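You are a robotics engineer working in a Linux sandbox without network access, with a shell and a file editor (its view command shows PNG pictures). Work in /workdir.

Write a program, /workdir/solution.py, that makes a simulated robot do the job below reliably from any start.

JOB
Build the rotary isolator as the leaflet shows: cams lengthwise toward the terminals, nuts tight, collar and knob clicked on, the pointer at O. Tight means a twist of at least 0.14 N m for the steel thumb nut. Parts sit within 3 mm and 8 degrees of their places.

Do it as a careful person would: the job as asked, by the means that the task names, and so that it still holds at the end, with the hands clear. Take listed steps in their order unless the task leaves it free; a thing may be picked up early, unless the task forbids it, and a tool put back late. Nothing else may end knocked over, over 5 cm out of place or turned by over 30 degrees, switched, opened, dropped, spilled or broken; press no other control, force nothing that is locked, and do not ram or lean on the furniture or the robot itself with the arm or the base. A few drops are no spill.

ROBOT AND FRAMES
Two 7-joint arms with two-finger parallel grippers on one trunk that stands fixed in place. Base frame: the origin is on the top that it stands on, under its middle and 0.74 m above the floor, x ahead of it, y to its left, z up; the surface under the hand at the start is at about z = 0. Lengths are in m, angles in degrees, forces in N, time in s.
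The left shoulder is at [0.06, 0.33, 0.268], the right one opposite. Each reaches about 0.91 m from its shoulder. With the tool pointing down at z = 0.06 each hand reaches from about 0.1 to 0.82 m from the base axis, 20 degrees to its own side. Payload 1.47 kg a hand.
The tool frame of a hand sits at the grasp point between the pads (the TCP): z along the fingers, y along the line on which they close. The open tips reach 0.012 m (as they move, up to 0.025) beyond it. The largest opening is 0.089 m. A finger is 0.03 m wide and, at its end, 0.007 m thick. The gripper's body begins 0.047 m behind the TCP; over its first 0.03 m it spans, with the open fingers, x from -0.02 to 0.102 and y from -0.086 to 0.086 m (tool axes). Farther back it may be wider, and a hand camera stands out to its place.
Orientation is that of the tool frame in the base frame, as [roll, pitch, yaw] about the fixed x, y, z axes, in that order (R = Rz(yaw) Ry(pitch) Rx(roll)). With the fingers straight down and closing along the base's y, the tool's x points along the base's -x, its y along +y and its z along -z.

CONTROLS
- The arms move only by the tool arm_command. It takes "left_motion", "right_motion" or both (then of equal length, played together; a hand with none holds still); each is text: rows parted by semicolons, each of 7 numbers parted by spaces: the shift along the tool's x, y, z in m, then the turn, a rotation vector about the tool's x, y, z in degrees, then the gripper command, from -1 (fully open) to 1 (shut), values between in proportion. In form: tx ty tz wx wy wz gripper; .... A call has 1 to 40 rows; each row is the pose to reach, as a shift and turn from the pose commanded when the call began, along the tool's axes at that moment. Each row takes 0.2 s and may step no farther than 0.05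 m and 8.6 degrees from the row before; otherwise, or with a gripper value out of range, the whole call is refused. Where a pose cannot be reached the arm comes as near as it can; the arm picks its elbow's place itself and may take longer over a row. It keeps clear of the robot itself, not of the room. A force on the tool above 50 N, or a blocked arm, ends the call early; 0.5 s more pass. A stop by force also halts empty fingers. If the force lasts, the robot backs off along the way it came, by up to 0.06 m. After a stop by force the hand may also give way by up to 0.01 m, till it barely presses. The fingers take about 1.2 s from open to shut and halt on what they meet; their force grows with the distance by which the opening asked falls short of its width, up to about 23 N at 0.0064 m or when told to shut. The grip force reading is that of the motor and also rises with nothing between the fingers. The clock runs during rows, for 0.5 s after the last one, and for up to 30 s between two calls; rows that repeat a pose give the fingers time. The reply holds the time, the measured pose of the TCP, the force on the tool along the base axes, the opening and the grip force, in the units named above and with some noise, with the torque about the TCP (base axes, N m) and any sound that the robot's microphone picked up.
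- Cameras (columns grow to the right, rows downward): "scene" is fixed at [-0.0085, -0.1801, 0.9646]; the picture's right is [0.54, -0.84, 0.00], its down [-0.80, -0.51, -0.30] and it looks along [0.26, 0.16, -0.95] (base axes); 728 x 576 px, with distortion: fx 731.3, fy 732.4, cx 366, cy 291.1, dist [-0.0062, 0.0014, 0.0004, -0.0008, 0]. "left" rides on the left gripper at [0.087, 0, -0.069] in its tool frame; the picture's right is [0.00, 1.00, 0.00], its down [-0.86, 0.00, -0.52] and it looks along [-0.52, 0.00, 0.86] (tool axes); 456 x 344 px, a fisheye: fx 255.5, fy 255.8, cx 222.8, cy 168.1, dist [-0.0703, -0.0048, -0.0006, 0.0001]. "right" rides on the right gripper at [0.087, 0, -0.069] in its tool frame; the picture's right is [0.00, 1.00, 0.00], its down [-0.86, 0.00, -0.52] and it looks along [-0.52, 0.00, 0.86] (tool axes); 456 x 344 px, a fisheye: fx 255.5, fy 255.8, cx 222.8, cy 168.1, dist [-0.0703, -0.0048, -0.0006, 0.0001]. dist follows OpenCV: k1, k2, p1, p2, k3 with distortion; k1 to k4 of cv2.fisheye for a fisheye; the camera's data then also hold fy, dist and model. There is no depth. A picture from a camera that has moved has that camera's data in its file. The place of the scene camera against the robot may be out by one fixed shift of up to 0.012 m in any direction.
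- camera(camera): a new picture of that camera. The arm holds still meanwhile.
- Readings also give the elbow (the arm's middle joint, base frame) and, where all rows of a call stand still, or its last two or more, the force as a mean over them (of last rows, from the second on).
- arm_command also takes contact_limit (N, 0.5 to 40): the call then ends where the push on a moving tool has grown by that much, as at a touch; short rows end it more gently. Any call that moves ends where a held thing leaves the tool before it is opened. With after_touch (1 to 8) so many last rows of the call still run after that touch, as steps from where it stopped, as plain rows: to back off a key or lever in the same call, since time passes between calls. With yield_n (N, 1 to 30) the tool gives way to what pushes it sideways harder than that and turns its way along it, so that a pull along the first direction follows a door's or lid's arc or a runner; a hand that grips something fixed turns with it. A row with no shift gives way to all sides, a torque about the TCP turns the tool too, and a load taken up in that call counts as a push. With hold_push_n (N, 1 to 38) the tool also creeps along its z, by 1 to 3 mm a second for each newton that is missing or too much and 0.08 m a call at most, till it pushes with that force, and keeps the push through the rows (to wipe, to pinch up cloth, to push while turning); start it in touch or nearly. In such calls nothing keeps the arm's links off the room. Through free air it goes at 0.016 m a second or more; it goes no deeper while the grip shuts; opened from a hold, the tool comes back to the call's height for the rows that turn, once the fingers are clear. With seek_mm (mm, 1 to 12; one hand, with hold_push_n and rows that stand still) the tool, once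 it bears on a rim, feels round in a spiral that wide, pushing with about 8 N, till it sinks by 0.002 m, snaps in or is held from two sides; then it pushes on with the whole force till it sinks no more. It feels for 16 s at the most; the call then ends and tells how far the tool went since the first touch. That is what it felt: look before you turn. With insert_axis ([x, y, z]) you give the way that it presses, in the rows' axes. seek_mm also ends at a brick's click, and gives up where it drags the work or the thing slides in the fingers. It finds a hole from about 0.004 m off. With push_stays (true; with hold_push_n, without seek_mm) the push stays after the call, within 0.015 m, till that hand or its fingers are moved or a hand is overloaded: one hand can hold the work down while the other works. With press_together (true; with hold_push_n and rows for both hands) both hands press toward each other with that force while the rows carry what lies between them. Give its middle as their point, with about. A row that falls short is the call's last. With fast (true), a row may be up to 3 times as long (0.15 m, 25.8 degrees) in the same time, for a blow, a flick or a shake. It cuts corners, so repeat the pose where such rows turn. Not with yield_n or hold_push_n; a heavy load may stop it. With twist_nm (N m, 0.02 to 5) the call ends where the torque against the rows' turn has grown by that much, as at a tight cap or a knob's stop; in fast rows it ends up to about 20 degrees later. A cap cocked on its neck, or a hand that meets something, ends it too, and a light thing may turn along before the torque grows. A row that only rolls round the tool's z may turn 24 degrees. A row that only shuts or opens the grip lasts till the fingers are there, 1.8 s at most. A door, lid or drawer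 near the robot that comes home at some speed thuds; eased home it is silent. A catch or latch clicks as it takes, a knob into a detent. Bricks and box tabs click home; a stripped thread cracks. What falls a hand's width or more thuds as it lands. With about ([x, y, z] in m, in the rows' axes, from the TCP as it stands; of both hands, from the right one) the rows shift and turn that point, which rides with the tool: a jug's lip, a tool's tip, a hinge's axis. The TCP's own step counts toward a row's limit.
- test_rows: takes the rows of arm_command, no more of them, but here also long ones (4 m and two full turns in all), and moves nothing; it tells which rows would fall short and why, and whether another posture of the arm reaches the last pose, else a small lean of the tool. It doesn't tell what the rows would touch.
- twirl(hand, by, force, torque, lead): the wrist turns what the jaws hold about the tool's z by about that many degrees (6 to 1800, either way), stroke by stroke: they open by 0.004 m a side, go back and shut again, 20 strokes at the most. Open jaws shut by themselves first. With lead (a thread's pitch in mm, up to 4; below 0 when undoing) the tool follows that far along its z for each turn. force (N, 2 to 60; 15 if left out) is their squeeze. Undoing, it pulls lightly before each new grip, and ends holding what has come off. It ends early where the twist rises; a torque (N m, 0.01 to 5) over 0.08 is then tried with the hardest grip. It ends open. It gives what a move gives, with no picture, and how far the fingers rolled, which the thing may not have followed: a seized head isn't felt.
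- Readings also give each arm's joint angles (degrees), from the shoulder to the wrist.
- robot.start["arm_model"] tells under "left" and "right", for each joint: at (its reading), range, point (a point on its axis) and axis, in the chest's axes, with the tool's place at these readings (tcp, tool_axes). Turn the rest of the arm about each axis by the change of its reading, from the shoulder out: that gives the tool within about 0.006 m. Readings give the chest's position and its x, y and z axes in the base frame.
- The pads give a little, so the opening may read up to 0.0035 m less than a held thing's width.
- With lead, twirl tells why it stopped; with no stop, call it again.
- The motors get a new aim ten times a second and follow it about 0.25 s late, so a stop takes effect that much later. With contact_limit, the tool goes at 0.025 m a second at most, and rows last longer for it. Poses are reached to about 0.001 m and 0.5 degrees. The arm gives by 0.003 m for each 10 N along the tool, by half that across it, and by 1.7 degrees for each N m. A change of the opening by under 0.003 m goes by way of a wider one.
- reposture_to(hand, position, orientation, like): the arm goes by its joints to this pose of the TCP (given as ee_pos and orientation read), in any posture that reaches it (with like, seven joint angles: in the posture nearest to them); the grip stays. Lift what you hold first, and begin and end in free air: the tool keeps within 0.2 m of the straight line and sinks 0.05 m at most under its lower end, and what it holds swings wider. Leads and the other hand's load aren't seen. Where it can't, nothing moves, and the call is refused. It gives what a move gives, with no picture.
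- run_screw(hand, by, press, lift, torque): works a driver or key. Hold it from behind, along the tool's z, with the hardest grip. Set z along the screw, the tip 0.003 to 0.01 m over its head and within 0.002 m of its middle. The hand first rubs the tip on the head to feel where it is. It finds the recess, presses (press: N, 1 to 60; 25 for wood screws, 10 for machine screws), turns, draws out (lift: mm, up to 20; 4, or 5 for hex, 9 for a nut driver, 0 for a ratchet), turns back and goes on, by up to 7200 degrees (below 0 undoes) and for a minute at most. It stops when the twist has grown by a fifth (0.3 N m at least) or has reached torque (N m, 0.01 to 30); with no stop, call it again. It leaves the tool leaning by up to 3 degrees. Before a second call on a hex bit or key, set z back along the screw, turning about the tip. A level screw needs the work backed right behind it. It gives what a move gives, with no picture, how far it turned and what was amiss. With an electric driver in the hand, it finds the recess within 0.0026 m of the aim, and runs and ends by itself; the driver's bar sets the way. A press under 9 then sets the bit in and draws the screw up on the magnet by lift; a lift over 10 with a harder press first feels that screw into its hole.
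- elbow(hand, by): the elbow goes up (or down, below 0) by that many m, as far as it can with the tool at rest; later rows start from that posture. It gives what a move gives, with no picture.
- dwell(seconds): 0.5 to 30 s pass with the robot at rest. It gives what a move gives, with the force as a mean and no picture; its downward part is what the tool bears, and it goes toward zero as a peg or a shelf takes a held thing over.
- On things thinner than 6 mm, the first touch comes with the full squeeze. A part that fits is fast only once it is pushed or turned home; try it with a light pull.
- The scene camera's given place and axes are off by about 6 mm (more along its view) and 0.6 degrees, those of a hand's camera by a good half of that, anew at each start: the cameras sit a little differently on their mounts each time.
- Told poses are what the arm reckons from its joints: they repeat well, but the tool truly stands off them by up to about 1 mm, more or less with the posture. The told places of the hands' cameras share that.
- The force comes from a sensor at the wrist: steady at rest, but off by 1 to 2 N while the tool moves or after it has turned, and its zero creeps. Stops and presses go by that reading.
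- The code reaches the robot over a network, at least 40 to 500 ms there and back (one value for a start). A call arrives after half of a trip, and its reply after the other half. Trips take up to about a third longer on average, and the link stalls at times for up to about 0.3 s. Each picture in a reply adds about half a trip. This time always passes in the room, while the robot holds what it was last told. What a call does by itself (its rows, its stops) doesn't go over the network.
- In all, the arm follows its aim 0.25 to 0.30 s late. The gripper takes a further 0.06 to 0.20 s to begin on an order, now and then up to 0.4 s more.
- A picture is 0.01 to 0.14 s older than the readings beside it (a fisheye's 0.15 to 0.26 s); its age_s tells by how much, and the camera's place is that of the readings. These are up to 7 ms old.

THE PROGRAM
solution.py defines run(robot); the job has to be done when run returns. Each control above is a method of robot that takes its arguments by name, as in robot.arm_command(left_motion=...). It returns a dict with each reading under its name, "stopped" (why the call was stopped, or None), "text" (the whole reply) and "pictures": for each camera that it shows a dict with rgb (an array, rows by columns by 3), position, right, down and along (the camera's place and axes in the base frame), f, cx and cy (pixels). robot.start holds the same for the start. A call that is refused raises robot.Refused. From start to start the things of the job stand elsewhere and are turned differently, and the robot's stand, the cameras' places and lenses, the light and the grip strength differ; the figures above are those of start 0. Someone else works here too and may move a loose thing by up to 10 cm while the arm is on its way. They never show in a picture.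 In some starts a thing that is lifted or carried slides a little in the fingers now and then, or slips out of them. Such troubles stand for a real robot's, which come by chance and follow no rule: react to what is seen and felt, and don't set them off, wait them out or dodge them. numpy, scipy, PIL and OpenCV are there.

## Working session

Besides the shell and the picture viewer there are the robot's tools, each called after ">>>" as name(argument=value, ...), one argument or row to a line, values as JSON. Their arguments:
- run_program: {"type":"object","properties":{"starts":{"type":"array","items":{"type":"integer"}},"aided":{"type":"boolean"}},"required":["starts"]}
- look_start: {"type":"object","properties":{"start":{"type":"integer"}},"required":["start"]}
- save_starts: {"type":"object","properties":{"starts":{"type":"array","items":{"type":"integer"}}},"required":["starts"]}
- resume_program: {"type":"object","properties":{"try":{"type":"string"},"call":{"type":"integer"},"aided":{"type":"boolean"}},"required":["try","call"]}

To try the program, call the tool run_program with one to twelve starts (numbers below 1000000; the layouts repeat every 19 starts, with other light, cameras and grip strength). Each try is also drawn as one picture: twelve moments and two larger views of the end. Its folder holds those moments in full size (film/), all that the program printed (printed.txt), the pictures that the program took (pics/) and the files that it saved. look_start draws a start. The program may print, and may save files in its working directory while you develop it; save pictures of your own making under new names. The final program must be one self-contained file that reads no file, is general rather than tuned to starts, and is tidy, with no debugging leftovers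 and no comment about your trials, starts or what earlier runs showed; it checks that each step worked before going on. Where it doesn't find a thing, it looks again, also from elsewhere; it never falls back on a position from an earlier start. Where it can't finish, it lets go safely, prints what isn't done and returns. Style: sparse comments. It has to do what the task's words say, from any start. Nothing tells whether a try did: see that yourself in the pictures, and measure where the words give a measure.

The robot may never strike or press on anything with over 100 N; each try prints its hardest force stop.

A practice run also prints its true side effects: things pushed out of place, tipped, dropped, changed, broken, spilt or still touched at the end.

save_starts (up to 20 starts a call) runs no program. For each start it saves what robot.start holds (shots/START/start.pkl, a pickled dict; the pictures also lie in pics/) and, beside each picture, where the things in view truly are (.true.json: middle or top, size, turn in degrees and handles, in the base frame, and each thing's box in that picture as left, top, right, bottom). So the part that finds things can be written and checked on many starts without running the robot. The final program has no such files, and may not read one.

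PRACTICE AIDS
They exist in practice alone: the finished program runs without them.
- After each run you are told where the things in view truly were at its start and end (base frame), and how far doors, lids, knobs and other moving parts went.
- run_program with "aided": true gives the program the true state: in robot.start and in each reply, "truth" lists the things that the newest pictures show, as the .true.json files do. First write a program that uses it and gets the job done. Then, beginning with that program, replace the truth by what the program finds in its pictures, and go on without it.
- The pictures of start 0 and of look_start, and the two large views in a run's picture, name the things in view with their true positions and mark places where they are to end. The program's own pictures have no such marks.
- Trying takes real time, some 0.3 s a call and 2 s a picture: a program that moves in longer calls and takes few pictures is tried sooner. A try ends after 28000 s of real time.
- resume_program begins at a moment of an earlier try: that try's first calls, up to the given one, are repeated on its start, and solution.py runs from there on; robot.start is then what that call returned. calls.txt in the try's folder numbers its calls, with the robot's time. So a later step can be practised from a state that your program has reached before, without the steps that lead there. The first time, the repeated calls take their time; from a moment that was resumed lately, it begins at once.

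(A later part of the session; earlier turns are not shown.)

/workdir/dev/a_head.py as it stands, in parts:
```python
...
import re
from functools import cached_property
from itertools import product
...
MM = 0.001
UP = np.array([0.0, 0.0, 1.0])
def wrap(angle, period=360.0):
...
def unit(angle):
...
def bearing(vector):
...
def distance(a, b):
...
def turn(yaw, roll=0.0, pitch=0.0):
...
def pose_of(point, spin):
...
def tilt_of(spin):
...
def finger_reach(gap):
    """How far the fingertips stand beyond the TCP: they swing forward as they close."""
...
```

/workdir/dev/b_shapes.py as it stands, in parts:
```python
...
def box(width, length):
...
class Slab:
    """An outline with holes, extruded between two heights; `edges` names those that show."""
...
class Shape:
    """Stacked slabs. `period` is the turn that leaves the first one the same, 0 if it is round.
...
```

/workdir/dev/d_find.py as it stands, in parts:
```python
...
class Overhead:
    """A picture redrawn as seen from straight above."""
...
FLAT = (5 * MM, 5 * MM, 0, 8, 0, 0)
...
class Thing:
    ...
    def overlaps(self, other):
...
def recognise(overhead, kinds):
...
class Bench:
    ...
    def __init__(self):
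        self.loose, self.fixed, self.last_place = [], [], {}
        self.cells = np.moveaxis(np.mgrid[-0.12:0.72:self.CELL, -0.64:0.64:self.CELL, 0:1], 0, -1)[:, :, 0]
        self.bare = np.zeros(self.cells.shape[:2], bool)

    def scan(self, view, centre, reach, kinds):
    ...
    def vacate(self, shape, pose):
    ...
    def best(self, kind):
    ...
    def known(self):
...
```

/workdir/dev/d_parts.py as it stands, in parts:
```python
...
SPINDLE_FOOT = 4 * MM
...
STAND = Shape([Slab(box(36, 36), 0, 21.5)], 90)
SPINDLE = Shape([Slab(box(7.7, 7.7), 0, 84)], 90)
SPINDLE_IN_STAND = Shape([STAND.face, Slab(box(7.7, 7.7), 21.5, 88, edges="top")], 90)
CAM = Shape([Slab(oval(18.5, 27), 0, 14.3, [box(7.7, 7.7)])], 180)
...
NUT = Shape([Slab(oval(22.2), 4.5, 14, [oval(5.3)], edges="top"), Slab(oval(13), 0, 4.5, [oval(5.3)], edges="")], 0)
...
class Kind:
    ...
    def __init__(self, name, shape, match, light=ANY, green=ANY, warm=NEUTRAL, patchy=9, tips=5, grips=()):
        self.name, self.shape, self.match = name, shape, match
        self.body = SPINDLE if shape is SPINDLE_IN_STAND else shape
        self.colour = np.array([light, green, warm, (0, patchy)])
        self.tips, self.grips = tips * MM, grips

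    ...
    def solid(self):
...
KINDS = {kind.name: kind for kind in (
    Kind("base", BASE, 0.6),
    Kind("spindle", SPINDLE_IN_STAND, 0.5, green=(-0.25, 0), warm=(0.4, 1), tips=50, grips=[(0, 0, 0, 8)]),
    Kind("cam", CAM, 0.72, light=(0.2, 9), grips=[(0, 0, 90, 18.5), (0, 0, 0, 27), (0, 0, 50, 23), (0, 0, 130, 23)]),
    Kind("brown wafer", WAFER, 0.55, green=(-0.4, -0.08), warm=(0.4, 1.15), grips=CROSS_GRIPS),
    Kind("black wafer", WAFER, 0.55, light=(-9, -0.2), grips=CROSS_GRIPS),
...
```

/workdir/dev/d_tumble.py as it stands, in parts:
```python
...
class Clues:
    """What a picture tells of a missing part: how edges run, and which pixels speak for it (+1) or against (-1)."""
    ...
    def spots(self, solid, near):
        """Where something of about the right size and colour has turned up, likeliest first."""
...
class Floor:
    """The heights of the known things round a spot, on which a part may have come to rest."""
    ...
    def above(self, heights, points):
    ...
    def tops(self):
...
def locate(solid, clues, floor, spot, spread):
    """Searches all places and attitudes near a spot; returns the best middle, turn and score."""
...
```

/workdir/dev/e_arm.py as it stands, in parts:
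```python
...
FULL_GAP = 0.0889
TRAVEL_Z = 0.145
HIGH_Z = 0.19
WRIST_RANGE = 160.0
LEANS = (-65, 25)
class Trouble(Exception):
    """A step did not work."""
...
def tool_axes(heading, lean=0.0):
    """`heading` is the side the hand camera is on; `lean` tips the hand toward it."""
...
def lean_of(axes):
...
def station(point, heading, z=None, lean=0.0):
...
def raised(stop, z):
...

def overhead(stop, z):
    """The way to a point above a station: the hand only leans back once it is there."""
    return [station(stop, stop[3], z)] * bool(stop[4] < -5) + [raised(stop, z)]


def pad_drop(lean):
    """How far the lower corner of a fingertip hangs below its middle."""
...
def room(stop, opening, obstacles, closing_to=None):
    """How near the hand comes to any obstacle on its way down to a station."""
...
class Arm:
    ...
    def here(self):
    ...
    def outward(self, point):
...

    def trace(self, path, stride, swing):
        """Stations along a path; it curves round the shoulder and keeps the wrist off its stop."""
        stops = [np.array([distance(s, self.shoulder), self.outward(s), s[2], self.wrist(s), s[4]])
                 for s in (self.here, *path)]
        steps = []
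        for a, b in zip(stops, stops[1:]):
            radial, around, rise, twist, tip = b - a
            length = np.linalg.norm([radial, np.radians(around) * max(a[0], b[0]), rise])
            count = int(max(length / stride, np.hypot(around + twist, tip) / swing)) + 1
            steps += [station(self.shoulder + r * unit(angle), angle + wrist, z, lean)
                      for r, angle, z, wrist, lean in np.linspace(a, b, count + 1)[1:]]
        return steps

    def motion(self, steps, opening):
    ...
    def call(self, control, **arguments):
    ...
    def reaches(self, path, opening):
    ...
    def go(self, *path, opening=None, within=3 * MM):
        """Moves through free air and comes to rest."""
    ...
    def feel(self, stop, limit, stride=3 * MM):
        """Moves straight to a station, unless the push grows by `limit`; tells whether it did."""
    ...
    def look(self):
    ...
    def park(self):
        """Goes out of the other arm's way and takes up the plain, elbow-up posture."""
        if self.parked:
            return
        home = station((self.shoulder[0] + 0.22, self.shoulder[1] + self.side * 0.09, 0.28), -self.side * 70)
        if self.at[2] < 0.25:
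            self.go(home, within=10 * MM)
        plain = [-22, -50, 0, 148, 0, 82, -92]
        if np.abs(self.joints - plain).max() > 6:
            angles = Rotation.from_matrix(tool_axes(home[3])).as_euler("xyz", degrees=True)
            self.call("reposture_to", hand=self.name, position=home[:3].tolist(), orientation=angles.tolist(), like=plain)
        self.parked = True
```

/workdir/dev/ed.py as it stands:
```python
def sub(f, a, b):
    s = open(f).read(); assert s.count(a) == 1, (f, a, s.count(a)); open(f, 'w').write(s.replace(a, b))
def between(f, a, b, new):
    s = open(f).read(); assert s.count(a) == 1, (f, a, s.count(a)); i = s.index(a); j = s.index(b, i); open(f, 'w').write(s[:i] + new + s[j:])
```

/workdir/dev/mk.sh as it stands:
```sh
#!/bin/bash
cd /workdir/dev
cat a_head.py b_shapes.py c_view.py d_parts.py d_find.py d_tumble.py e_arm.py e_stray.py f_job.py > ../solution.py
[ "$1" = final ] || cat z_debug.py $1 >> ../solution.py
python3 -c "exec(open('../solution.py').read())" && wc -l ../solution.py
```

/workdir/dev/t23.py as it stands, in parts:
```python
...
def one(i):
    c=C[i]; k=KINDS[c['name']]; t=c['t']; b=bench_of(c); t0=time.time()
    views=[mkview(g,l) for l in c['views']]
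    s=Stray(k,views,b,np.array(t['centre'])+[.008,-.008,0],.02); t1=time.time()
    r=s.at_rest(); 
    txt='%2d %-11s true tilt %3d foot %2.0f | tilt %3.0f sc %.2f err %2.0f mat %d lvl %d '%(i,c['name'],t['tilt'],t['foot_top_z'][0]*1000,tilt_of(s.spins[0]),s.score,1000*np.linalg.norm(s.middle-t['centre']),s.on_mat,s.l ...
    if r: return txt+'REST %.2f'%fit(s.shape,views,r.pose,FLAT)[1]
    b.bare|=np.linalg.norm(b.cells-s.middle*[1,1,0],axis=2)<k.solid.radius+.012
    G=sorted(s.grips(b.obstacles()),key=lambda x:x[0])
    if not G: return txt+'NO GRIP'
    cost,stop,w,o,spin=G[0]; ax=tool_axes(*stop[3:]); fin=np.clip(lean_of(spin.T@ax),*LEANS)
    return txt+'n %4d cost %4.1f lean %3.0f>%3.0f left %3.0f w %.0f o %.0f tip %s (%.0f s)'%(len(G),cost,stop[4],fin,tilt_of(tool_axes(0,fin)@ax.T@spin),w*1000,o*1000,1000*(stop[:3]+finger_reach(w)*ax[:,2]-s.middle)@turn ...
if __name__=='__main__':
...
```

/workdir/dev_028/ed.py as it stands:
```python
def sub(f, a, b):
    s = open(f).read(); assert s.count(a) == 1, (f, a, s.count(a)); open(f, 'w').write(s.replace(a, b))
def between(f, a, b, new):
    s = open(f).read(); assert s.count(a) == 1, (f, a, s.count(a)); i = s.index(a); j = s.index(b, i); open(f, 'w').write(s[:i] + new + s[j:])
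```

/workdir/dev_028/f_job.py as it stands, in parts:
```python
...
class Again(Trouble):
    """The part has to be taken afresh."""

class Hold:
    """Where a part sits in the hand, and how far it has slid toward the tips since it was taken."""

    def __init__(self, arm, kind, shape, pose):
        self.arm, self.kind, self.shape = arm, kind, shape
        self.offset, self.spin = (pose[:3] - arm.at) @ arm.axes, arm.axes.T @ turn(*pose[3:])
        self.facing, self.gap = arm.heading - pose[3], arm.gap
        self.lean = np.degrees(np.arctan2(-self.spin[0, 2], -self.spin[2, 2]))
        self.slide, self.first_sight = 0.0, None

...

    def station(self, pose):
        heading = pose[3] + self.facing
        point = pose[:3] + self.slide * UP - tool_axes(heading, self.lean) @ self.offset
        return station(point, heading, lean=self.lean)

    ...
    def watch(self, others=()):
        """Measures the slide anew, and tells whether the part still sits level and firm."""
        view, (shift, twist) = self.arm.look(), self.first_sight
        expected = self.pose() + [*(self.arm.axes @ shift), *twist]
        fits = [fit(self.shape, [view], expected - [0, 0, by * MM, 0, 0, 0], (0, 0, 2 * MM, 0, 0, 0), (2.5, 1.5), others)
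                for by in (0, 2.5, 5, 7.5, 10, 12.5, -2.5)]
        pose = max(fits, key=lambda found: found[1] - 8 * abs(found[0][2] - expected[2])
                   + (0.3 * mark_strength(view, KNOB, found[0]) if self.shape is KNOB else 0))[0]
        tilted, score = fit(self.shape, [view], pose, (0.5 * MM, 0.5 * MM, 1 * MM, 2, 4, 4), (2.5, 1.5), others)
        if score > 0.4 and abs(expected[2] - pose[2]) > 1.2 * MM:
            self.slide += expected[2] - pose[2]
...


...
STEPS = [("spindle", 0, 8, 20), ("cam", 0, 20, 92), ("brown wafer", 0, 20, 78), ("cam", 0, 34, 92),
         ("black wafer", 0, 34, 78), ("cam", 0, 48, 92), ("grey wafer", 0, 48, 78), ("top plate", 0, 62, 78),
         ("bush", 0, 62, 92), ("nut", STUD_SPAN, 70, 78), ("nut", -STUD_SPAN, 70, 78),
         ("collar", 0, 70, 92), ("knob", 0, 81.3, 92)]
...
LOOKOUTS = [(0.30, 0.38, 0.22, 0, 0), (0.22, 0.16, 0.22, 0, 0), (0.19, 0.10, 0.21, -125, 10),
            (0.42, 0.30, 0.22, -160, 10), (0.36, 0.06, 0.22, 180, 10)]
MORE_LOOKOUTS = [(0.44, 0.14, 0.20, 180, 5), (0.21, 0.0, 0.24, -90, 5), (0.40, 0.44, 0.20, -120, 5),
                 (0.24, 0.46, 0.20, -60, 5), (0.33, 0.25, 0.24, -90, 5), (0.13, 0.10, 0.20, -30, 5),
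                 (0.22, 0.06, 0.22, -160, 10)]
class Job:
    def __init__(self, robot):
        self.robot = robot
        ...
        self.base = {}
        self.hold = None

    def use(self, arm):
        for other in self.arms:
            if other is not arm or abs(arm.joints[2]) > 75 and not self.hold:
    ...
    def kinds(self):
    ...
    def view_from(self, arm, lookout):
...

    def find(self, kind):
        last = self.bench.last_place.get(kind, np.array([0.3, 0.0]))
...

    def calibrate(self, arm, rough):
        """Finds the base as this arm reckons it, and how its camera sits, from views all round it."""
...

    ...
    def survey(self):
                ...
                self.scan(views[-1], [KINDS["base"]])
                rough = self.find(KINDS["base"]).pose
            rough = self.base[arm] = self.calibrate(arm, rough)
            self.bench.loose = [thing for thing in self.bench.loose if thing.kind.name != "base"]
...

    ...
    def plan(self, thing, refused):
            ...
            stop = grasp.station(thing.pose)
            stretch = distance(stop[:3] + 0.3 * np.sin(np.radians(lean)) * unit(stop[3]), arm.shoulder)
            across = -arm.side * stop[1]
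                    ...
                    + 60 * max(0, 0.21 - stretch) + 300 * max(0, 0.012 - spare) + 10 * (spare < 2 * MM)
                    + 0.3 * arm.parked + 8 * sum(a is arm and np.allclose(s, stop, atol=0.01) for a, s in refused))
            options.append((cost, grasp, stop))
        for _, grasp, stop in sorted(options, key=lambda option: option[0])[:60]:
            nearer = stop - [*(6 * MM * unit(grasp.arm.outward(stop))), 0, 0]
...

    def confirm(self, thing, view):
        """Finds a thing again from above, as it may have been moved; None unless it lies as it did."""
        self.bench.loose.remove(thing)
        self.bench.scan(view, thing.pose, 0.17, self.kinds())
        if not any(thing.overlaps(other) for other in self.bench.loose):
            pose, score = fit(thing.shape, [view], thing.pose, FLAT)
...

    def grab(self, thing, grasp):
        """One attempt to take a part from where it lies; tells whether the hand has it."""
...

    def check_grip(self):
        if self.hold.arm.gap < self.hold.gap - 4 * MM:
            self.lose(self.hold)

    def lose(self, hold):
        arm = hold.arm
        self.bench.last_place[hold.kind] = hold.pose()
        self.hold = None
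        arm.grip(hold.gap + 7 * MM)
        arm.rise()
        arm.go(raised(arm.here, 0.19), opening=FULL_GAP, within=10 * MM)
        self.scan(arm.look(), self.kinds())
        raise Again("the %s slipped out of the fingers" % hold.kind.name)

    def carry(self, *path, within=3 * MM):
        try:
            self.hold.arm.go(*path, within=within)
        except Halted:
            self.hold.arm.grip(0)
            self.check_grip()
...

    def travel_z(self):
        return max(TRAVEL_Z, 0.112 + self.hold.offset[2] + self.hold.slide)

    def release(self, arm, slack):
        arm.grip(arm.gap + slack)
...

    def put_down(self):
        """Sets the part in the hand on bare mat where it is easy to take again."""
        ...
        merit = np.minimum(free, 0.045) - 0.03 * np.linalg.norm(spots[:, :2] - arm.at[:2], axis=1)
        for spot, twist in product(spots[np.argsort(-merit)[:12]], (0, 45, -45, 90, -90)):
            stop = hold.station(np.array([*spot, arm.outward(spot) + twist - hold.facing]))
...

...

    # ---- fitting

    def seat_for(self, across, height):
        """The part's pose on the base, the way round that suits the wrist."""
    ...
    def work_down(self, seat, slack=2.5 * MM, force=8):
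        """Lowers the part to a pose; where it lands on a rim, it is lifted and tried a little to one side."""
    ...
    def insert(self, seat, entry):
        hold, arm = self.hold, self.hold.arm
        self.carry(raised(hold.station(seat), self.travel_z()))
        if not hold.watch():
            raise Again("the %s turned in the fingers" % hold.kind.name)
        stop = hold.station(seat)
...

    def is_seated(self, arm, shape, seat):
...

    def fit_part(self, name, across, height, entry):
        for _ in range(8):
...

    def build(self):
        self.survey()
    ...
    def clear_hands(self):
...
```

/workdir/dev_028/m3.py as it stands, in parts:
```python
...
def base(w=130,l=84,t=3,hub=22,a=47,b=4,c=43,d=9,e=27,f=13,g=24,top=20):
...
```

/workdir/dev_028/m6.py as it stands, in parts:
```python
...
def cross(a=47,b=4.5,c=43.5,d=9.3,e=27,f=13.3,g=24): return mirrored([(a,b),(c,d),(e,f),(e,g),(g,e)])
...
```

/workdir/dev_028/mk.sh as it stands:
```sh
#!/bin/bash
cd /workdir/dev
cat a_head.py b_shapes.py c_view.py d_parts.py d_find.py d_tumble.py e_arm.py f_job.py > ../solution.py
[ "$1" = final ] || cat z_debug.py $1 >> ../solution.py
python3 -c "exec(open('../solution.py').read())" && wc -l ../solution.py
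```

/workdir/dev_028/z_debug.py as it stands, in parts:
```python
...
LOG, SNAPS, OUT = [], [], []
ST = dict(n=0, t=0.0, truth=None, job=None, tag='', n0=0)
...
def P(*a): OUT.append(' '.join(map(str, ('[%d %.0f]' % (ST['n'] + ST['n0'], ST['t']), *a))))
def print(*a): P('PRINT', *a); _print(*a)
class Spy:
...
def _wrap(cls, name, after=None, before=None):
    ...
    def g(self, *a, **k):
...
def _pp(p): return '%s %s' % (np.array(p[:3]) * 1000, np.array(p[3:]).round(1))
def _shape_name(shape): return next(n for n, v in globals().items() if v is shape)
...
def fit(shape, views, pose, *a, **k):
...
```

```bash
cd /workdir/dev
python3 - <<'EOF'
from ed import *
sub('d_parts.py', '''SPINDLE_IN_STAND = ''', '''LYING_SPINDLE = Shape([Slab(box(84, 7.7), 0, 7.7)], 180)
SPINDLE_IN_STAND = ''')
sub('d_parts.py', 'self.body = SPINDLE if shape', 'self.body = LYING_SPINDLE if shape')

# ---- arm
sub('e_arm.py', '''    def trace(self, path, stride, swing):''', '''    def strain(self, stop):
        """How awkward a station is for this arm; infinite where it is not worth a try."""
        stretch = distance(stop[:3] + 0.3 * np.sin(np.radians(stop[4])) * unit(stop[3]), self.shoulder)
        across, wrist = -self.side * stop[1], abs(self.wrist(stop))
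        if not 0.17 < stretch < 0.72 or across > 0.15 or wrist > WRIST_RANGE:
            return np.inf
        return 10 * max(0, across + 0.03) + wrist / 200 + 60 * max(0, 0.21 - stretch) + 0.3 * self.parked

    def trace(self, path, stride, swing):''')
sub('e_arm.py', '''        if self.at[2] < 0.25:
            self.go(home, within=10 * MM)
''', '''        try:
            self.rise()
            if self.at[2] < 0.25:
                self.go(home, within=10 * MM)
        except Halted:
            if self.at[2] < HIGH_Z - 0.02:
                raise
''')
EOF
cat > e_stray.py <<'EOF'
# ---------------------------------------------------------------- taking hold of a tumbled part

Grip = namedtuple("Grip", "cost stop width opening shape spin")


def columns(points, spot):
    """Obstacles with the space beneath them filled in; sparser away from a spot."""
    points = points[np.linalg.norm(points[:, :2] - spot[:2], axis=1) < 0.3]
    points = np.vstack([points * [1, 1, share] for share in np.linspace(1, 0.08, 12)])
    grain = np.where(np.linalg.norm(points[:, :2] - spot[:2], axis=1) < 0.07, 2.5 * MM, 12 * MM)[:, None]
    return points[np.unique(np.c_[np.rint(points / grain), grain], axis=0, return_index=True)[1]]


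class Stray:
    """A part in any attitude, as found in some views."""

    def __init__(self, kind, views, bench, spot, spread):
        self.kind, self.shape, self.views, self.floor = kind, kind.body, views, Floor(bench, spot)
        clues = [Clues(view, kind, bench) for view in views]
        self.middle, spin, self.score = locate(kind.solid, clues, self.floor, spot, spread)
        same = 90 if self.shape is LYING_SPINDLE else 180 if len(self.shape.slabs) == 1 else 360
        self.spins = sorted((spin @ turn(0, roll) for roll in range(0, 360, same)), key=tilt_of)
        self.skin = self.shape.skin - kind.solid.middle
        points = self.skin @ spin.T + self.middle
        self.top = points[:, 2].max()
        self.on_mat = points[:, 2].min() < 3 * MM and self.floor.above(self.floor.heights, points * [1, 1, 0]).min() == 0

    def at_rest(self):
        """The part as a loose thing, if it stands the right way up on the mat."""
        if not self.on_mat or tilt_of(self.spins[0]) > 25 or self.shape is LYING_SPINDLE:
            return None
        things = [thing for view in self.views for thing in recognise(Overhead(view, self.middle, 0.11), [self.kind])
                  if distance(thing.pose, self.middle) < 6 * MM and fit(self.shape, self.views, thing.pose, FLAT)[1] > 0.5]
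        return max(things, key=lambda thing: thing.quality, default=None)

    def squared(self, spin, closing):
        """The attitude once jaws have closed along a line, and how far they turned the part."""
        local = closing @ spin
        face = max(np.eye(3) if self.shape.period else (UP, unit(bearing(local))), key=lambda f: abs(f @ local))
        face = spin @ face * np.sign(face @ local)
        angle = np.arccos(min(1, face @ closing))
        return Rotation.from_rotvec(np.cross(face, closing) / np.sinc(angle / np.pi)).as_matrix() @ spin, np.degrees(angle)

    def righting_grips(self, heading, lean):
        """Grips with the hand in one attitude; they cost the less, the more upright the part can then be set down."""
        axes, outcomes = tool_axes(heading, lean), []
        for spin in self.spins:
            spin, askew = self.squared(spin, axes[:, 1])
            final = np.clip(lean_of(spin.T @ axes), *LEANS)
            outcomes.append((tilt_of(tool_axes(0, final) @ axes.T @ spin), askew, final, spin))
        tilt, askew, final, spin = min(outcomes, key=lambda outcome: outcome[0] + 0.1 * abs(outcome[2]))
        lying, gripped, down = self.skin @ self.spins[0].T @ axes, self.skin @ spin.T @ axes, -tool_axes(0, final)[2]
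        for shift, rise in product((0, 8, -8, 20, -20, 31, -31), (-12, -6, 0, 6)):
            tip = self.middle + shift * MM * unit(heading) + rise * MM * UP
            tip[2] = max(tip[2], 1.5 * MM + pad_drop(lean))
            p, q = (points - (tip - self.middle) @ axes for points in (gripped, lying))
            between = p[(np.abs(p[:, 0]) < 15 * MM) & (p[:, 2] < 0) & (p[:, 2] > -30 * MM)]
            passed = q[np.abs(q[:, 0]) < 17 * MM + 4 * pad_drop(lean)]
            if len(between) < 4 or len(passed) < 4:
                continue
            contacts = [between[y > y.max() - 0.7 * MM].mean(axis=0) for y in (between[:, 1], -between[:, 1])]
            purchase = min(min(15 * MM - abs(c[0]), -c[2]) for c in contacts)
            width, opening = np.ptp(between[:, 1]), 2 * np.abs(passed[:, 1]).max() + 9 * MM
            if purchase > 1.2 * MM and opening < FULL_GAP:
                fall = max(0, pad_drop(final) - (p @ down).max())
                cost = (tilt / 5 + askew / 3 + abs(lean) / 30 + abs(final) / 60 + 1200 * max(0, 5 * MM - purchase)
                        + 300 * fall + 60 * abs(shift) * MM + 150 * (opening - width))
                stop = station(tip - finger_reach(width) * axes[:, 2], heading, lean=lean)
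                yield Grip(cost, stop, width, opening, self.shape, spin)

    def raising_grips(self):
        """Grips on a spindle that lies level, from which a quarter turn of the hand stands it up."""
        width = LYING_SPINDLE.height
        for flip, lean, shift in product((0, 180), LEANS, (18, 30)):
            heading = bearing(self.spins[0][:, 0]) + flip
            top = np.sign(lean) * unit(heading)
            tip = self.middle * [1, 1, 0] + shift * MM * top + (1.5 * MM + pad_drop(lean)) * UP
            stop = station(tip - finger_reach(width) * tool_axes(heading, lean)[:, 2], heading, lean=lean)
            yield Grip(shift / 10 - 8, stop, width, width + 12 * MM, SPINDLE, turn(bearing(top), 0, 89.9))

    def grips(self, obstacles):
        """All grips that leave the hand room."""
        grips = []
        if self.shape is LYING_SPINDLE and self.on_mat and self.top < 12 * MM:
            self.middle[2] = LYING_SPINDLE.height / 2
            grips += self.raising_grips()
        for by, lean in product(range(0, 360, 10), (LEANS[0], -45, -20, 0, 12, LEANS[1])):
            grips += sorted(self.righting_grips(bearing(self.spins[0][:, 2]) + by, lean), key=lambda g: g.cost)[:8]
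        obstacles = columns(np.vstack([obstacles, self.floor.tops()]), self.middle)
        for grip in grips:
            spare = room(grip.stop, grip.opening, obstacles, grip.width)
            if spare > 0.5 * MM:
                yield grip._replace(cost=grip.cost + 1000 * max(0, 6 * MM - spare),
                                    opening=min(FULL_GAP, grip.opening + np.clip(spare - 2 * MM, 0, 8 * MM)))


EOF
python3 - <<'EOF'
from ed import *
sub('a_head.py', 'from functools', 'from collections import namedtuple\nfrom functools')
f='f_job.py'
sub(f, '''class Hold:''', '''class Slipped(Again):
    """The part has left the hand."""


class Hold:''')
between(f, '''        self.facing, self.gap = arm.heading''', '''    def station(self, pose):
        heading = pose[3] + self.facing''', '''        self.facing, self.lean, self.gap = bearing(self.spin[1]) + 90, lean_of(self.spin.T), arm.gap
        self.slide, self.first_sight = 0.0, None

    def pose(self):
        return pose_of(self.arm.at + self.arm.axes @ self.offset - self.slide * UP, self.arm.axes @ self.spin)

    def points(self, axes):
        """The part's walls, from the TCP of a tool with these axes."""
        return (self.shape.skin @ self.spin.T + self.offset) @ axes.T - self.slide * UP

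    def travel_z(self):
        leans = (self.arm.here[4], np.clip(self.lean, *LEANS))
        return max(TRAVEL_Z, *(0.112 - self.points(tool_axes(0, lean))[:, 2].min() for lean in leans))

    def resting(self, spot, heading):
        """The station that sets the part on the mat, as upright as the hand can lean."""
        lean = np.clip(self.lean, *LEANS)
        axes = tool_axes(heading, lean)
        points = self.points(axes)
        z = max(-points[:, 2].min(), 2.5 * MM + pad_drop(lean) - finger_reach(self.gap) * axes[2, 2])
        return station(spot - points.mean(axis=0), heading, z, lean)

''')
sub(f, '''        view, (shift, twist) = self.arm.look(), self.first_sight
''', '''        if not self.first_sight:
            return True
        view, (shift, twist) = self.arm.look(), self.first_sight
''')
sub(f, '''        self.hold = None

    def use(''', '''        self.hold = None
        self.astray = None

    def use(''')
between(f, '    def find(self, kind):', '    def calibrate(', '''    def lookouts(self, near):
        places = [(arm, lookout) for lookout in LOOKOUTS + MORE_LOOKOUTS for arm in self.arms]
        return sorted(places, key=lambda p: distance(near, (p[1][0], p[0].side * p[1][1])) + 0.1 * (p[0].side * near[1] < 0))

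    def find(self, kind):
        places = self.lookouts(self.bench.last_place[kind])
        while places and not self.bench.best(kind):
            self.scan(self.view_from(*places.pop(0)), self.kinds() + [kind] * (kind.name == "base"))
        return self.bench.best(kind)

''')
sub('d_find.py', 'self.loose, self.fixed, self.last_place = [], [], {}', 'self.loose, self.fixed = [], []\n        self.last_place = {kind: np.array([0.3, 0.0, 0.0]) for kind in KINDS.values()}')
sub(f, '''                rough = self.find(KINDS["base"]).pose
''', '''                if not self.find(KINDS["base"]):
                    raise Trouble("the base was not found")
                rough = self.bench.best(KINDS["base"]).pose
''')
between(f, '            stretch = distance(stop[:3] + 0.3', '        for _, grasp, stop in sorted(options', '''            if arm.strain(stop) == np.inf or grasp.fetch and thing.kind.name == "spindle":
                continue
            spare = room(stop, grasp.opening, obstacles)
            cost = (arm.strain(stop) + 5 * grasp.fetch + 0.1 * lean + 300 * max(0, 0.012 - spare) + 10 * (spare < 2 * MM)
                    + 8 * sum(a is arm and np.allclose(s, stop, atol=0.01) for a, s in refused))
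            options.append((cost, grasp, stop))
''')
sub(f, '''        self.bench.loose.remove(thing)
        if shape is SPINDLE_IN_STAND:''', '''        self.bench.loose.remove(thing)
        self.bench.vacate(shape, pose)
        if shape is SPINDLE_IN_STAND:''')
between(f, '    def check_grip(self):', '    def carry(', '''    def check_grip(self):
        hold, arm = self.hold, self.hold.arm
        if arm.gap < hold.gap - 4 * MM:
            arm.grip(0)
            if arm.gap < 10 * MM:
                self.lose(hold)
            hold.gap, hold.first_sight = arm.gap, None
            raise Again("the %s shifted in the fingers" % hold.kind.name)

    def lose(self, hold):
        self.hold, self.astray = None, hold.pose()[:3]
        if hold.shape is SPINDLE and distance(self.astray, self.stand()) < 6 * MM:
            self.astray = None
            self.refill_stand()
        hold.arm.grip(hold.gap + 7 * MM)
        hold.arm.rise(HIGH_Z)
        raise Slipped("the %s slipped out of the fingers" % hold.kind.name)

''')
between(f, '    def travel_z(self):\n        return max(TRAVEL_Z, 0.112 + self', '    def release(', '''    def lift(self):
        """Raises the part to where it passes over everything, with the hand not leaning back."""
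        arm, z = self.hold.arm, self.hold.travel_z()
        self.carry(*overhead(arm.here, max(z, arm.at[2]))[::-1])

''')
between(f, '        for spot, twist in product(spots[np.argsort', '    # ---- fitting', '''        twists = (0, 45, -45, 90, -90) if hold.lean > -25 else (75, -75, 50, -50, 100, -100)
        for spot in spots[np.argsort(-merit)[:40]]:
            around = columns(obstacles, spot)
            for stop in (hold.resting(spot, arm.outward(spot) + twist) for twist in twists):
                path = overhead(stop, hold.travel_z()) + [raised(stop, stop[2] + 0.025)]
                if room(stop, hold.gap + 14 * MM, around) > 6 * MM and arm.reaches(path + [stop], hold.gap):
                    return self.set_on_mat(path, stop, spot)
        raise Trouble("there is no room to put the %s down" % hold.kind.name)

    def set_on_mat(self, path, stop, spot):
        hold, arm = self.hold, self.hold.arm
        self.carry(*path, within=8 * MM)
        arm.feel(raised(stop, stop[2] - 1.5 * MM), 3, 2 * MM)
        self.check_grip()
        pose = self.bench.last_place[hold.kind] = hold.pose() * [1, 1, 0, 1, 0, 0]
        if hold.first_sight:
            self.bench.loose.append(Thing(hold.kind, pose, 2.5))
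        else:
            self.astray = spot
        self.release(arm, 14 * MM)

    def stand(self):
        return next(pose for shape, pose in self.bench.fixed if shape is STAND)

    def refill_stand(self):
        self.bench.loose.append(Thing(KINDS["spindle"], self.stand(), 2.5))
        self.bench.fixed = [entry for entry in self.bench.fixed if entry[0] is not STAND]

    def put_back_spindle(self):
        hold, stand = self.hold, self.stand()
        seat = stand + [0, 0, SPINDLE_FOOT, 90 * round(wrap(hold.pose()[3] - stand[3]) / 90), 0, 0]
        stop = hold.station(seat)
        self.carry(raised(stop, hold.travel_z()), raised(stop, stop[2] + STAND.height), within=0.7 * MM)
        self.work_down(seat)
        self.refill_stand()
        self.release(hold.arm, 8 * MM)

    def let_go(self):
        """Puts away whatever is in the hand."""
        if self.hold:
            self.lift()
            self.put_back_spindle() if self.hold.shape is SPINDLE and abs(self.hold.lean) < 5 else self.put_down()

    def doubt(self, thing):
        """Takes a thing that cannot be gripped to be not what it seemed."""
        self.bench.loose = [other for other in self.bench.loose if other.kind is not thing.kind or not thing.overlaps(other)]
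        self.bench.vacate(thing.shape, thing.pose)
        self.bench.fixed += [(STAND, thing.pose)] * (thing.shape is SPINDLE_IN_STAND)
        self.astray = thing.pose[:3]

    def pick(self, kind):
        refused = []
        for _ in range(16):
            if self.astray is not None:
                self.retrieve(kind)
            if self.hold:
                return self.lift()
            thing = self.find(kind)
            if not thing:
                self.astray = self.bench.last_place[kind][:3]
                continue
            grasp = self.plan(thing, refused)
            attempt = (grasp.arm, grasp.station(thing.pose))
            try:
                held = self.grab(thing, grasp)
            except Halted:
                held = False
            if held and grasp.fetch:
                self.let_go()
            elif not held:
                refused.append(attempt)
                grasp.arm.rise()
                if len(refused) % 5 == 0:
                    self.doubt(thing)
        raise Trouble("the %s could not be picked up" % kind.name)

    # ---- getting back a part that has fallen

    def circle(self, spot, lowest, margin):
        """Views of a spot from three sides, each from as low as leaves the hand a margin."""
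        arm = min(self.arms, key=lambda arm: 0.05 * arm.parked - arm.side * spot[1])
        obstacles = self.bench.obstacles()
        for twist in (0, 110, -110):
            for share, back in ((1, 0.025), (1, -0.03), (0.6, -0.04), (0.3, -0.09)):
                heading = arm.outward(spot) + share * twist
                stop = station(spot - back * unit(heading), heading, lowest)
                while stop[2] < HIGH_Z and room(stop, FULL_GAP, obstacles) < margin:
                    stop[2] += 0.01
                path = [raised(stop, HIGH_Z), stop]
                if room(stop, FULL_GAP, obstacles) > 5 * MM and self.use(arm).reaches(path, FULL_GAP):
                    arm.go(*path, opening=FULL_GAP, within=10 * MM)
                    view = arm.look()
                    arm.rise(HIGH_Z)
                    yield view
                    break

    def leads(self, kind, near):
        """Places where a lost part may lie, each with how far round it to search."""
        seen = []

        def news(views):
            for view in filter(None, views):
                self.scan(view, [])
                for spot in Clues(view, kind, self.bench).spots(kind.solid, near)[:3]:
                    if all(distance(spot, other) > 15 * MM for other in seen):
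                        seen.append(spot)
                        yield spot, 15 * MM + 0.5 * kind.solid.radius

        yield from news(self.circle(near, HIGH_Z, 0))
        yield near, 45 * MM
        yield self.base[self.arms[0]][:3], 75 * MM
        yield from news(self.view_from(*place) for place in self.lookouts(near))
        yield from ((pose[:3], shape.radius + 10 * MM) for shape, pose in self.bench.known()[::-1] if pose[2] == 0)

    def inspect(self, kind, spot, spread):
        radius = kind.solid.radius
        views = list(self.circle(spot, 0.04 + max(1.6 * radius, spread), radius + 8 * MM))
        return Stray(kind, views, self.bench, spot, spread) if len(views) > 1 else None

    def search(self, kind):
        found = []
        for spot, spread in self.leads(kind, self.astray):
            stray = self.inspect(kind, spot, spread)
            if stray and stray.score > 0.12 and (spread > 40 * MM or distance(stray.middle, spot) > 20 * MM):
                stray = self.inspect(kind, stray.middle, 10 * MM)
            found += [stray] * bool(stray and stray.score > 0.2)
            if found and found[-1].score > 0.3:
                break
        if not found:
            raise Trouble("the %s was not found" % kind.name)
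        return max(found, key=lambda stray: stray.score)

    def plan_for_stray(self, stray, refused):
        self.bench.bare |= np.linalg.norm(self.bench.cells - stray.middle * [1, 1, 0], axis=2) < stray.kind.solid.radius
        options = [(grip.cost + arm.strain(grip.stop) + 8 * sum(arm is a and is_like(grip.stop, s) for a, s in refused),
                    arm, grip) for grip, arm in product(stray.grips(self.bench.obstacles()), self.arms)]
        beyond = []
        for cost, arm, grip in sorted(options, key=lambda option: option[0]):
            if cost == np.inf or len(beyond) > 60:
                break
            if not any(arm is a and is_like(grip.stop, s) for a, s in beyond):
                if self.use(arm).reaches(overhead(grip.stop, HIGH_Z) + [grip.stop], grip.opening):
                    return arm, grip
                beyond.append((arm, grip.stop))
        raise Trouble("the %s lies where it cannot be gripped" % stray.kind.name)

    def seize(self, stray, arm, grip):
        """One attempt to lift a tumbled part; tells whether the hand has it."""
        stop = grip.stop
        arm.go(*overhead(stop, HIGH_Z), raised(stop, stop[2] + stray.top - stray.middle[2] + 0.03), opening=grip.opening)
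        arm.feel(stop, 5)
        if arm.at[2] < stop[2] + 4 * MM:
            arm.grip(0)
            if 3.5 * MM < arm.gap < grip.width + 7 * MM:
                middle = stray.middle + arm.axes[:, 1] * ((arm.at - stray.middle) @ arm.axes[:, 1])
                pose = pose_of(middle - grip.spin[:, 2] * grip.shape.height / 2, grip.spin)
                self.hold, self.astray = Hold(arm, stray.kind, grip.shape, pose), None
                stuck = arm.feel(raised(arm.here, max(0.1, stop[2] + 0.04)), 12, 5 * MM)
                self.check_grip()
                if not stuck:
                    return True
                self.hold, self.astray = None, stray.middle
            arm.grip(grip.opening)
        arm.rise(HIGH_Z)
        return False

    def retrieve(self, kind):
        """Stands a fallen part upright on bare mat, in as many grips as it takes; the spindle stays in the hand."""
        refused = []
        for _ in range(10):
            stray = self.search(kind)
            self.astray, thing = stray.middle, stray.at_rest()
            if thing:
                self.bench.loose = [other for other in self.bench.loose if other.kind is not kind or not thing.overlaps(other)]
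                self.bench.loose.append(thing)
                self.bench.last_place[kind], self.astray = thing.pose, None
                return
            arm, grip = self.plan_for_stray(stray, refused)
            refused.append((arm, grip.stop))
            if self.seize(stray, arm, grip):
                if grip.shape is SPINDLE:
                    return
                self.let_go()
        raise Trouble("the %s could not be set upright" % kind.name)

''')
sub(f, '''        self.carry(raised(hold.station(seat), self.travel_z()))
        if not hold.watch():
            raise Again''', '''        self.carry(*overhead(hold.station(seat), hold.travel_z()))
        if not hold.watch():
            hold.first_sight = None
            raise Again''')
between(f, '    def fit_part(self', '    def build(self', '''    def try_fitting(self, kind, across, height, entry):
        self.let_go()
        self.pick(kind)
        arm, shape, seat = self.hold.arm, self.hold.shape, self.seat_for(across, height)
        fastens = shape is NUT or shape.marks
        try:
            self.insert(seat, entry * MM)
        except Slipped:
            # A plain part may have fallen right into its place.
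            if fastens or self.astray is None or distance(self.astray, seat) > 8 * MM:
                raise
        if not self.is_seated(arm, shape, seat):
            self.astray = seat[:3]
            raise (Trouble if fastens else Again)("the %s is not seen in its place" % kind.name)
        self.astray = None
        self.bench.fixed.append((shape, seat))

    def fit_part(self, name, *place):
        for _ in range(10):
            try:
                return self.try_fitting(KINDS[name], *place)
            except (Again, Halted) as setback:
                print("Trying again: %s." % setback)
        raise Trouble("the %s could not be fitted" % name)

''')
sub('e_arm.py', '''def overhead(stop, z):''', '''def is_like(stop, other):
    return distance(stop, other) < 0.015 and abs(wrap(stop[3] - other[3])) < 15 and abs(stop[4] - other[4]) < 10


def overhead(stop, z):''')
sub(f, 'a is arm and np.allclose(s, stop, atol=0.01) for a, s', 'a is arm and np.allclose(s, stop, atol=0.01) for a, s')
EOF
grep -n "travel_z" f_job.py; sed -n '/def put_down/,/twists =/p' f_job.py
cat >> z_debug.py <<'EOF'
def _tt(name, p):
    T = [t for t in ST['truth'] or [] if name.split()[0] in t['name'] and name.split()[-1] in t['name']]
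    t = min(T, key=lambda t: np.linalg.norm(np.subtract(t['centre'], p[:3])), default=None)
    return 'truth none' if not t else 'truth d %s tilt %s' % ((np.array(t['centre']) - p[:3]) * 1000, t.get('tilt'))
def _insp(s, r, kind, spot, spread):
    P('INSPECT', kind.name, spot * 1000, 'spread %.0f' % (1000 * spread), '->', r and '%s tilt %.0f score %.2f mat %d views %d z %s' % (r.middle * 1000, tilt_of(r.spins[0]), r.score, r.on_mat, len(r.views), [int(1000 * v.tool_at[2]) for v in r.views]), _tt(kind.name, r.middle if r else spot))
    if r:
        for l in LOG[-len(r.views):]: l.update(tag='inspect', name=kind.name, spot=spot, spread=spread, found=(r.middle.copy(), r.spins[0], r.score), known=[(_shape_name(sh), p) for sh, p in s.bench.known()], bare=np.packbits(s.bench.bare))
_wrap(Job, 'inspect', _insp)
_wrap(Stray, 'at_rest', lambda s, r: r and P('AT REST', _pp(r.pose)))
_wrap(Job, 'plan_for_stray', lambda s, r, *a: P('STRAY PLAN', r[0].name, 'cost %.1f' % r[1].cost, _pp(r[1].stop), 'wrist %.0f' % r[0].wrist(r[1].stop), 'w %.0f o %.0f' % (1000 * r[1].width, 1000 * r[1].opening), _shape_name(r[1].shape)))
_wrap(Job, 'seize', lambda s, r, st, arm, g: P('SEIZE', r, 'gap', arm.gap, s.hold and 'upright lean %.0f' % s.hold.lean, 'J', arm.joints))
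_wrap(Job, 'set_on_mat', None, lambda s, path, stop, spot: P('SET ON MAT', _pp(stop), 'wrist %.0f' % s.hold.arm.wrist(stop)))
_wrap(Job, 'doubt', None, lambda s, t: P('DOUBT', t.kind.name))
EOF
cat > h4.py <<'EOF'

# ---- harness: let each part fall once on its way, in the real build (BUILD) or without fitting it
BUILD, ODDS = False, 1.0
def fall(job, rng, stop):
    hold = job.hold; arm = hold.arm
    steps = arm.trace(overhead(stop, hold.travel_z()), 0.045, 8.0); steps += steps[-1:] * 3
    k = min(int(rng.integers(0, len(steps) - 3)), 30)
    key = arm.name + '_motion'
    text = ';'.join(([arm.motion(steps[:k], 0)[key]] if k else []) + [arm.motion(steps[k:k + 3], hold.gap + 0.03)[key]])
    arm.call('arm_command', **{key: text})
    P('FALL', hold.kind.name, 'row', k, 'of', len(steps) - 3)
    job.lose(hold)
def _insert(job, seat, entry, f=Job.insert):
    if ST.get('step') != len(job.wanted):
        ST['step'] = len(job.wanted)
        rng = np.random.default_rng(int(1e6 * abs(job.arms[0].mount[0])) + len(job.wanted))
        if rng.random() < ODDS: fall(job, rng, job.hold.station(seat))
    if BUILD or job.hold.shape is SPINDLE: return f(job, seat, entry)
    job.let_go(); raise StopIteration
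Job.insert = _insert
def _build(job):
    job.survey()
    order = [0, 9, 12, 1, 8, 11, 10, 2, 3, 7]
    for i in order:
        name = STEPS[i][0]
        try: job.fit_part(*STEPS[i]); print('OK', name)
        except StopIteration: print('OK', name)
        except (Trouble, job.robot.Refused) as e:
            print('FAILED', name, e)
            job.clear_hands(); job.hold = job.astray = None
        job.wanted.append(name)
if not BUILD: Job.build = _build
EOF
./mk.sh h4.py
```

```text
27:    def travel_z(self):
293:        arm, z = self.hold.arm, self.hold.travel_z()
313:                path = overhead(stop, hold.travel_z()) + [raised(stop, stop[2] + 0.025)]
341:        self.carry(raised(stop, hold.travel_z()), raised(stop, stop[2] + STAND.height), within=0.7 * MM)
571:        self.carry(*overhead(hold.station(seat), hold.travel_z()))
    def put_down(self):
        """Sets the part in the hand on bare mat where it is easy to take again."""
        hold, arm = self.hold, self.hold.arm
        obstacles = self.bench.obstacles()
        spots = np.array([(x, arm.side * y, 0) for x in np.arange(0.14, 0.45, 0.015) for y in np.arange(-0.05, 0.45, 0.015)])
        spots = spots[[distance(s, arm.shoulder) > 0.245 and np.hypot(*s[:2]) > 0.17 for s in spots]]
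        free = cKDTree(obstacles[:, :2]).query(spots[:, :2])[0] - hold.shape.radius
        merit = np.minimum(free, 0.045) - 0.03 * np.linalg.norm(spots[:, :2] - arm.at[:2], axis=1)
        twists = (0, 45, -45, 90, -90) if hold.lean > -25 else (75, -75, 50, -50, 100, -100)
1841 ../solution.py
```

```bash
cd /workdir/dev
python3 - <<'EOF'
from ed import *
sub('f_job.py', '''        return next(pose for shape, pose in self.bench.fixed if shape is STAND)''', '''        return next((pose for shape, pose in self.bench.fixed if shape is STAND), np.zeros(6))''')
EOF
./mk.sh h4.py
```

```text
1841 ../solution.py
```

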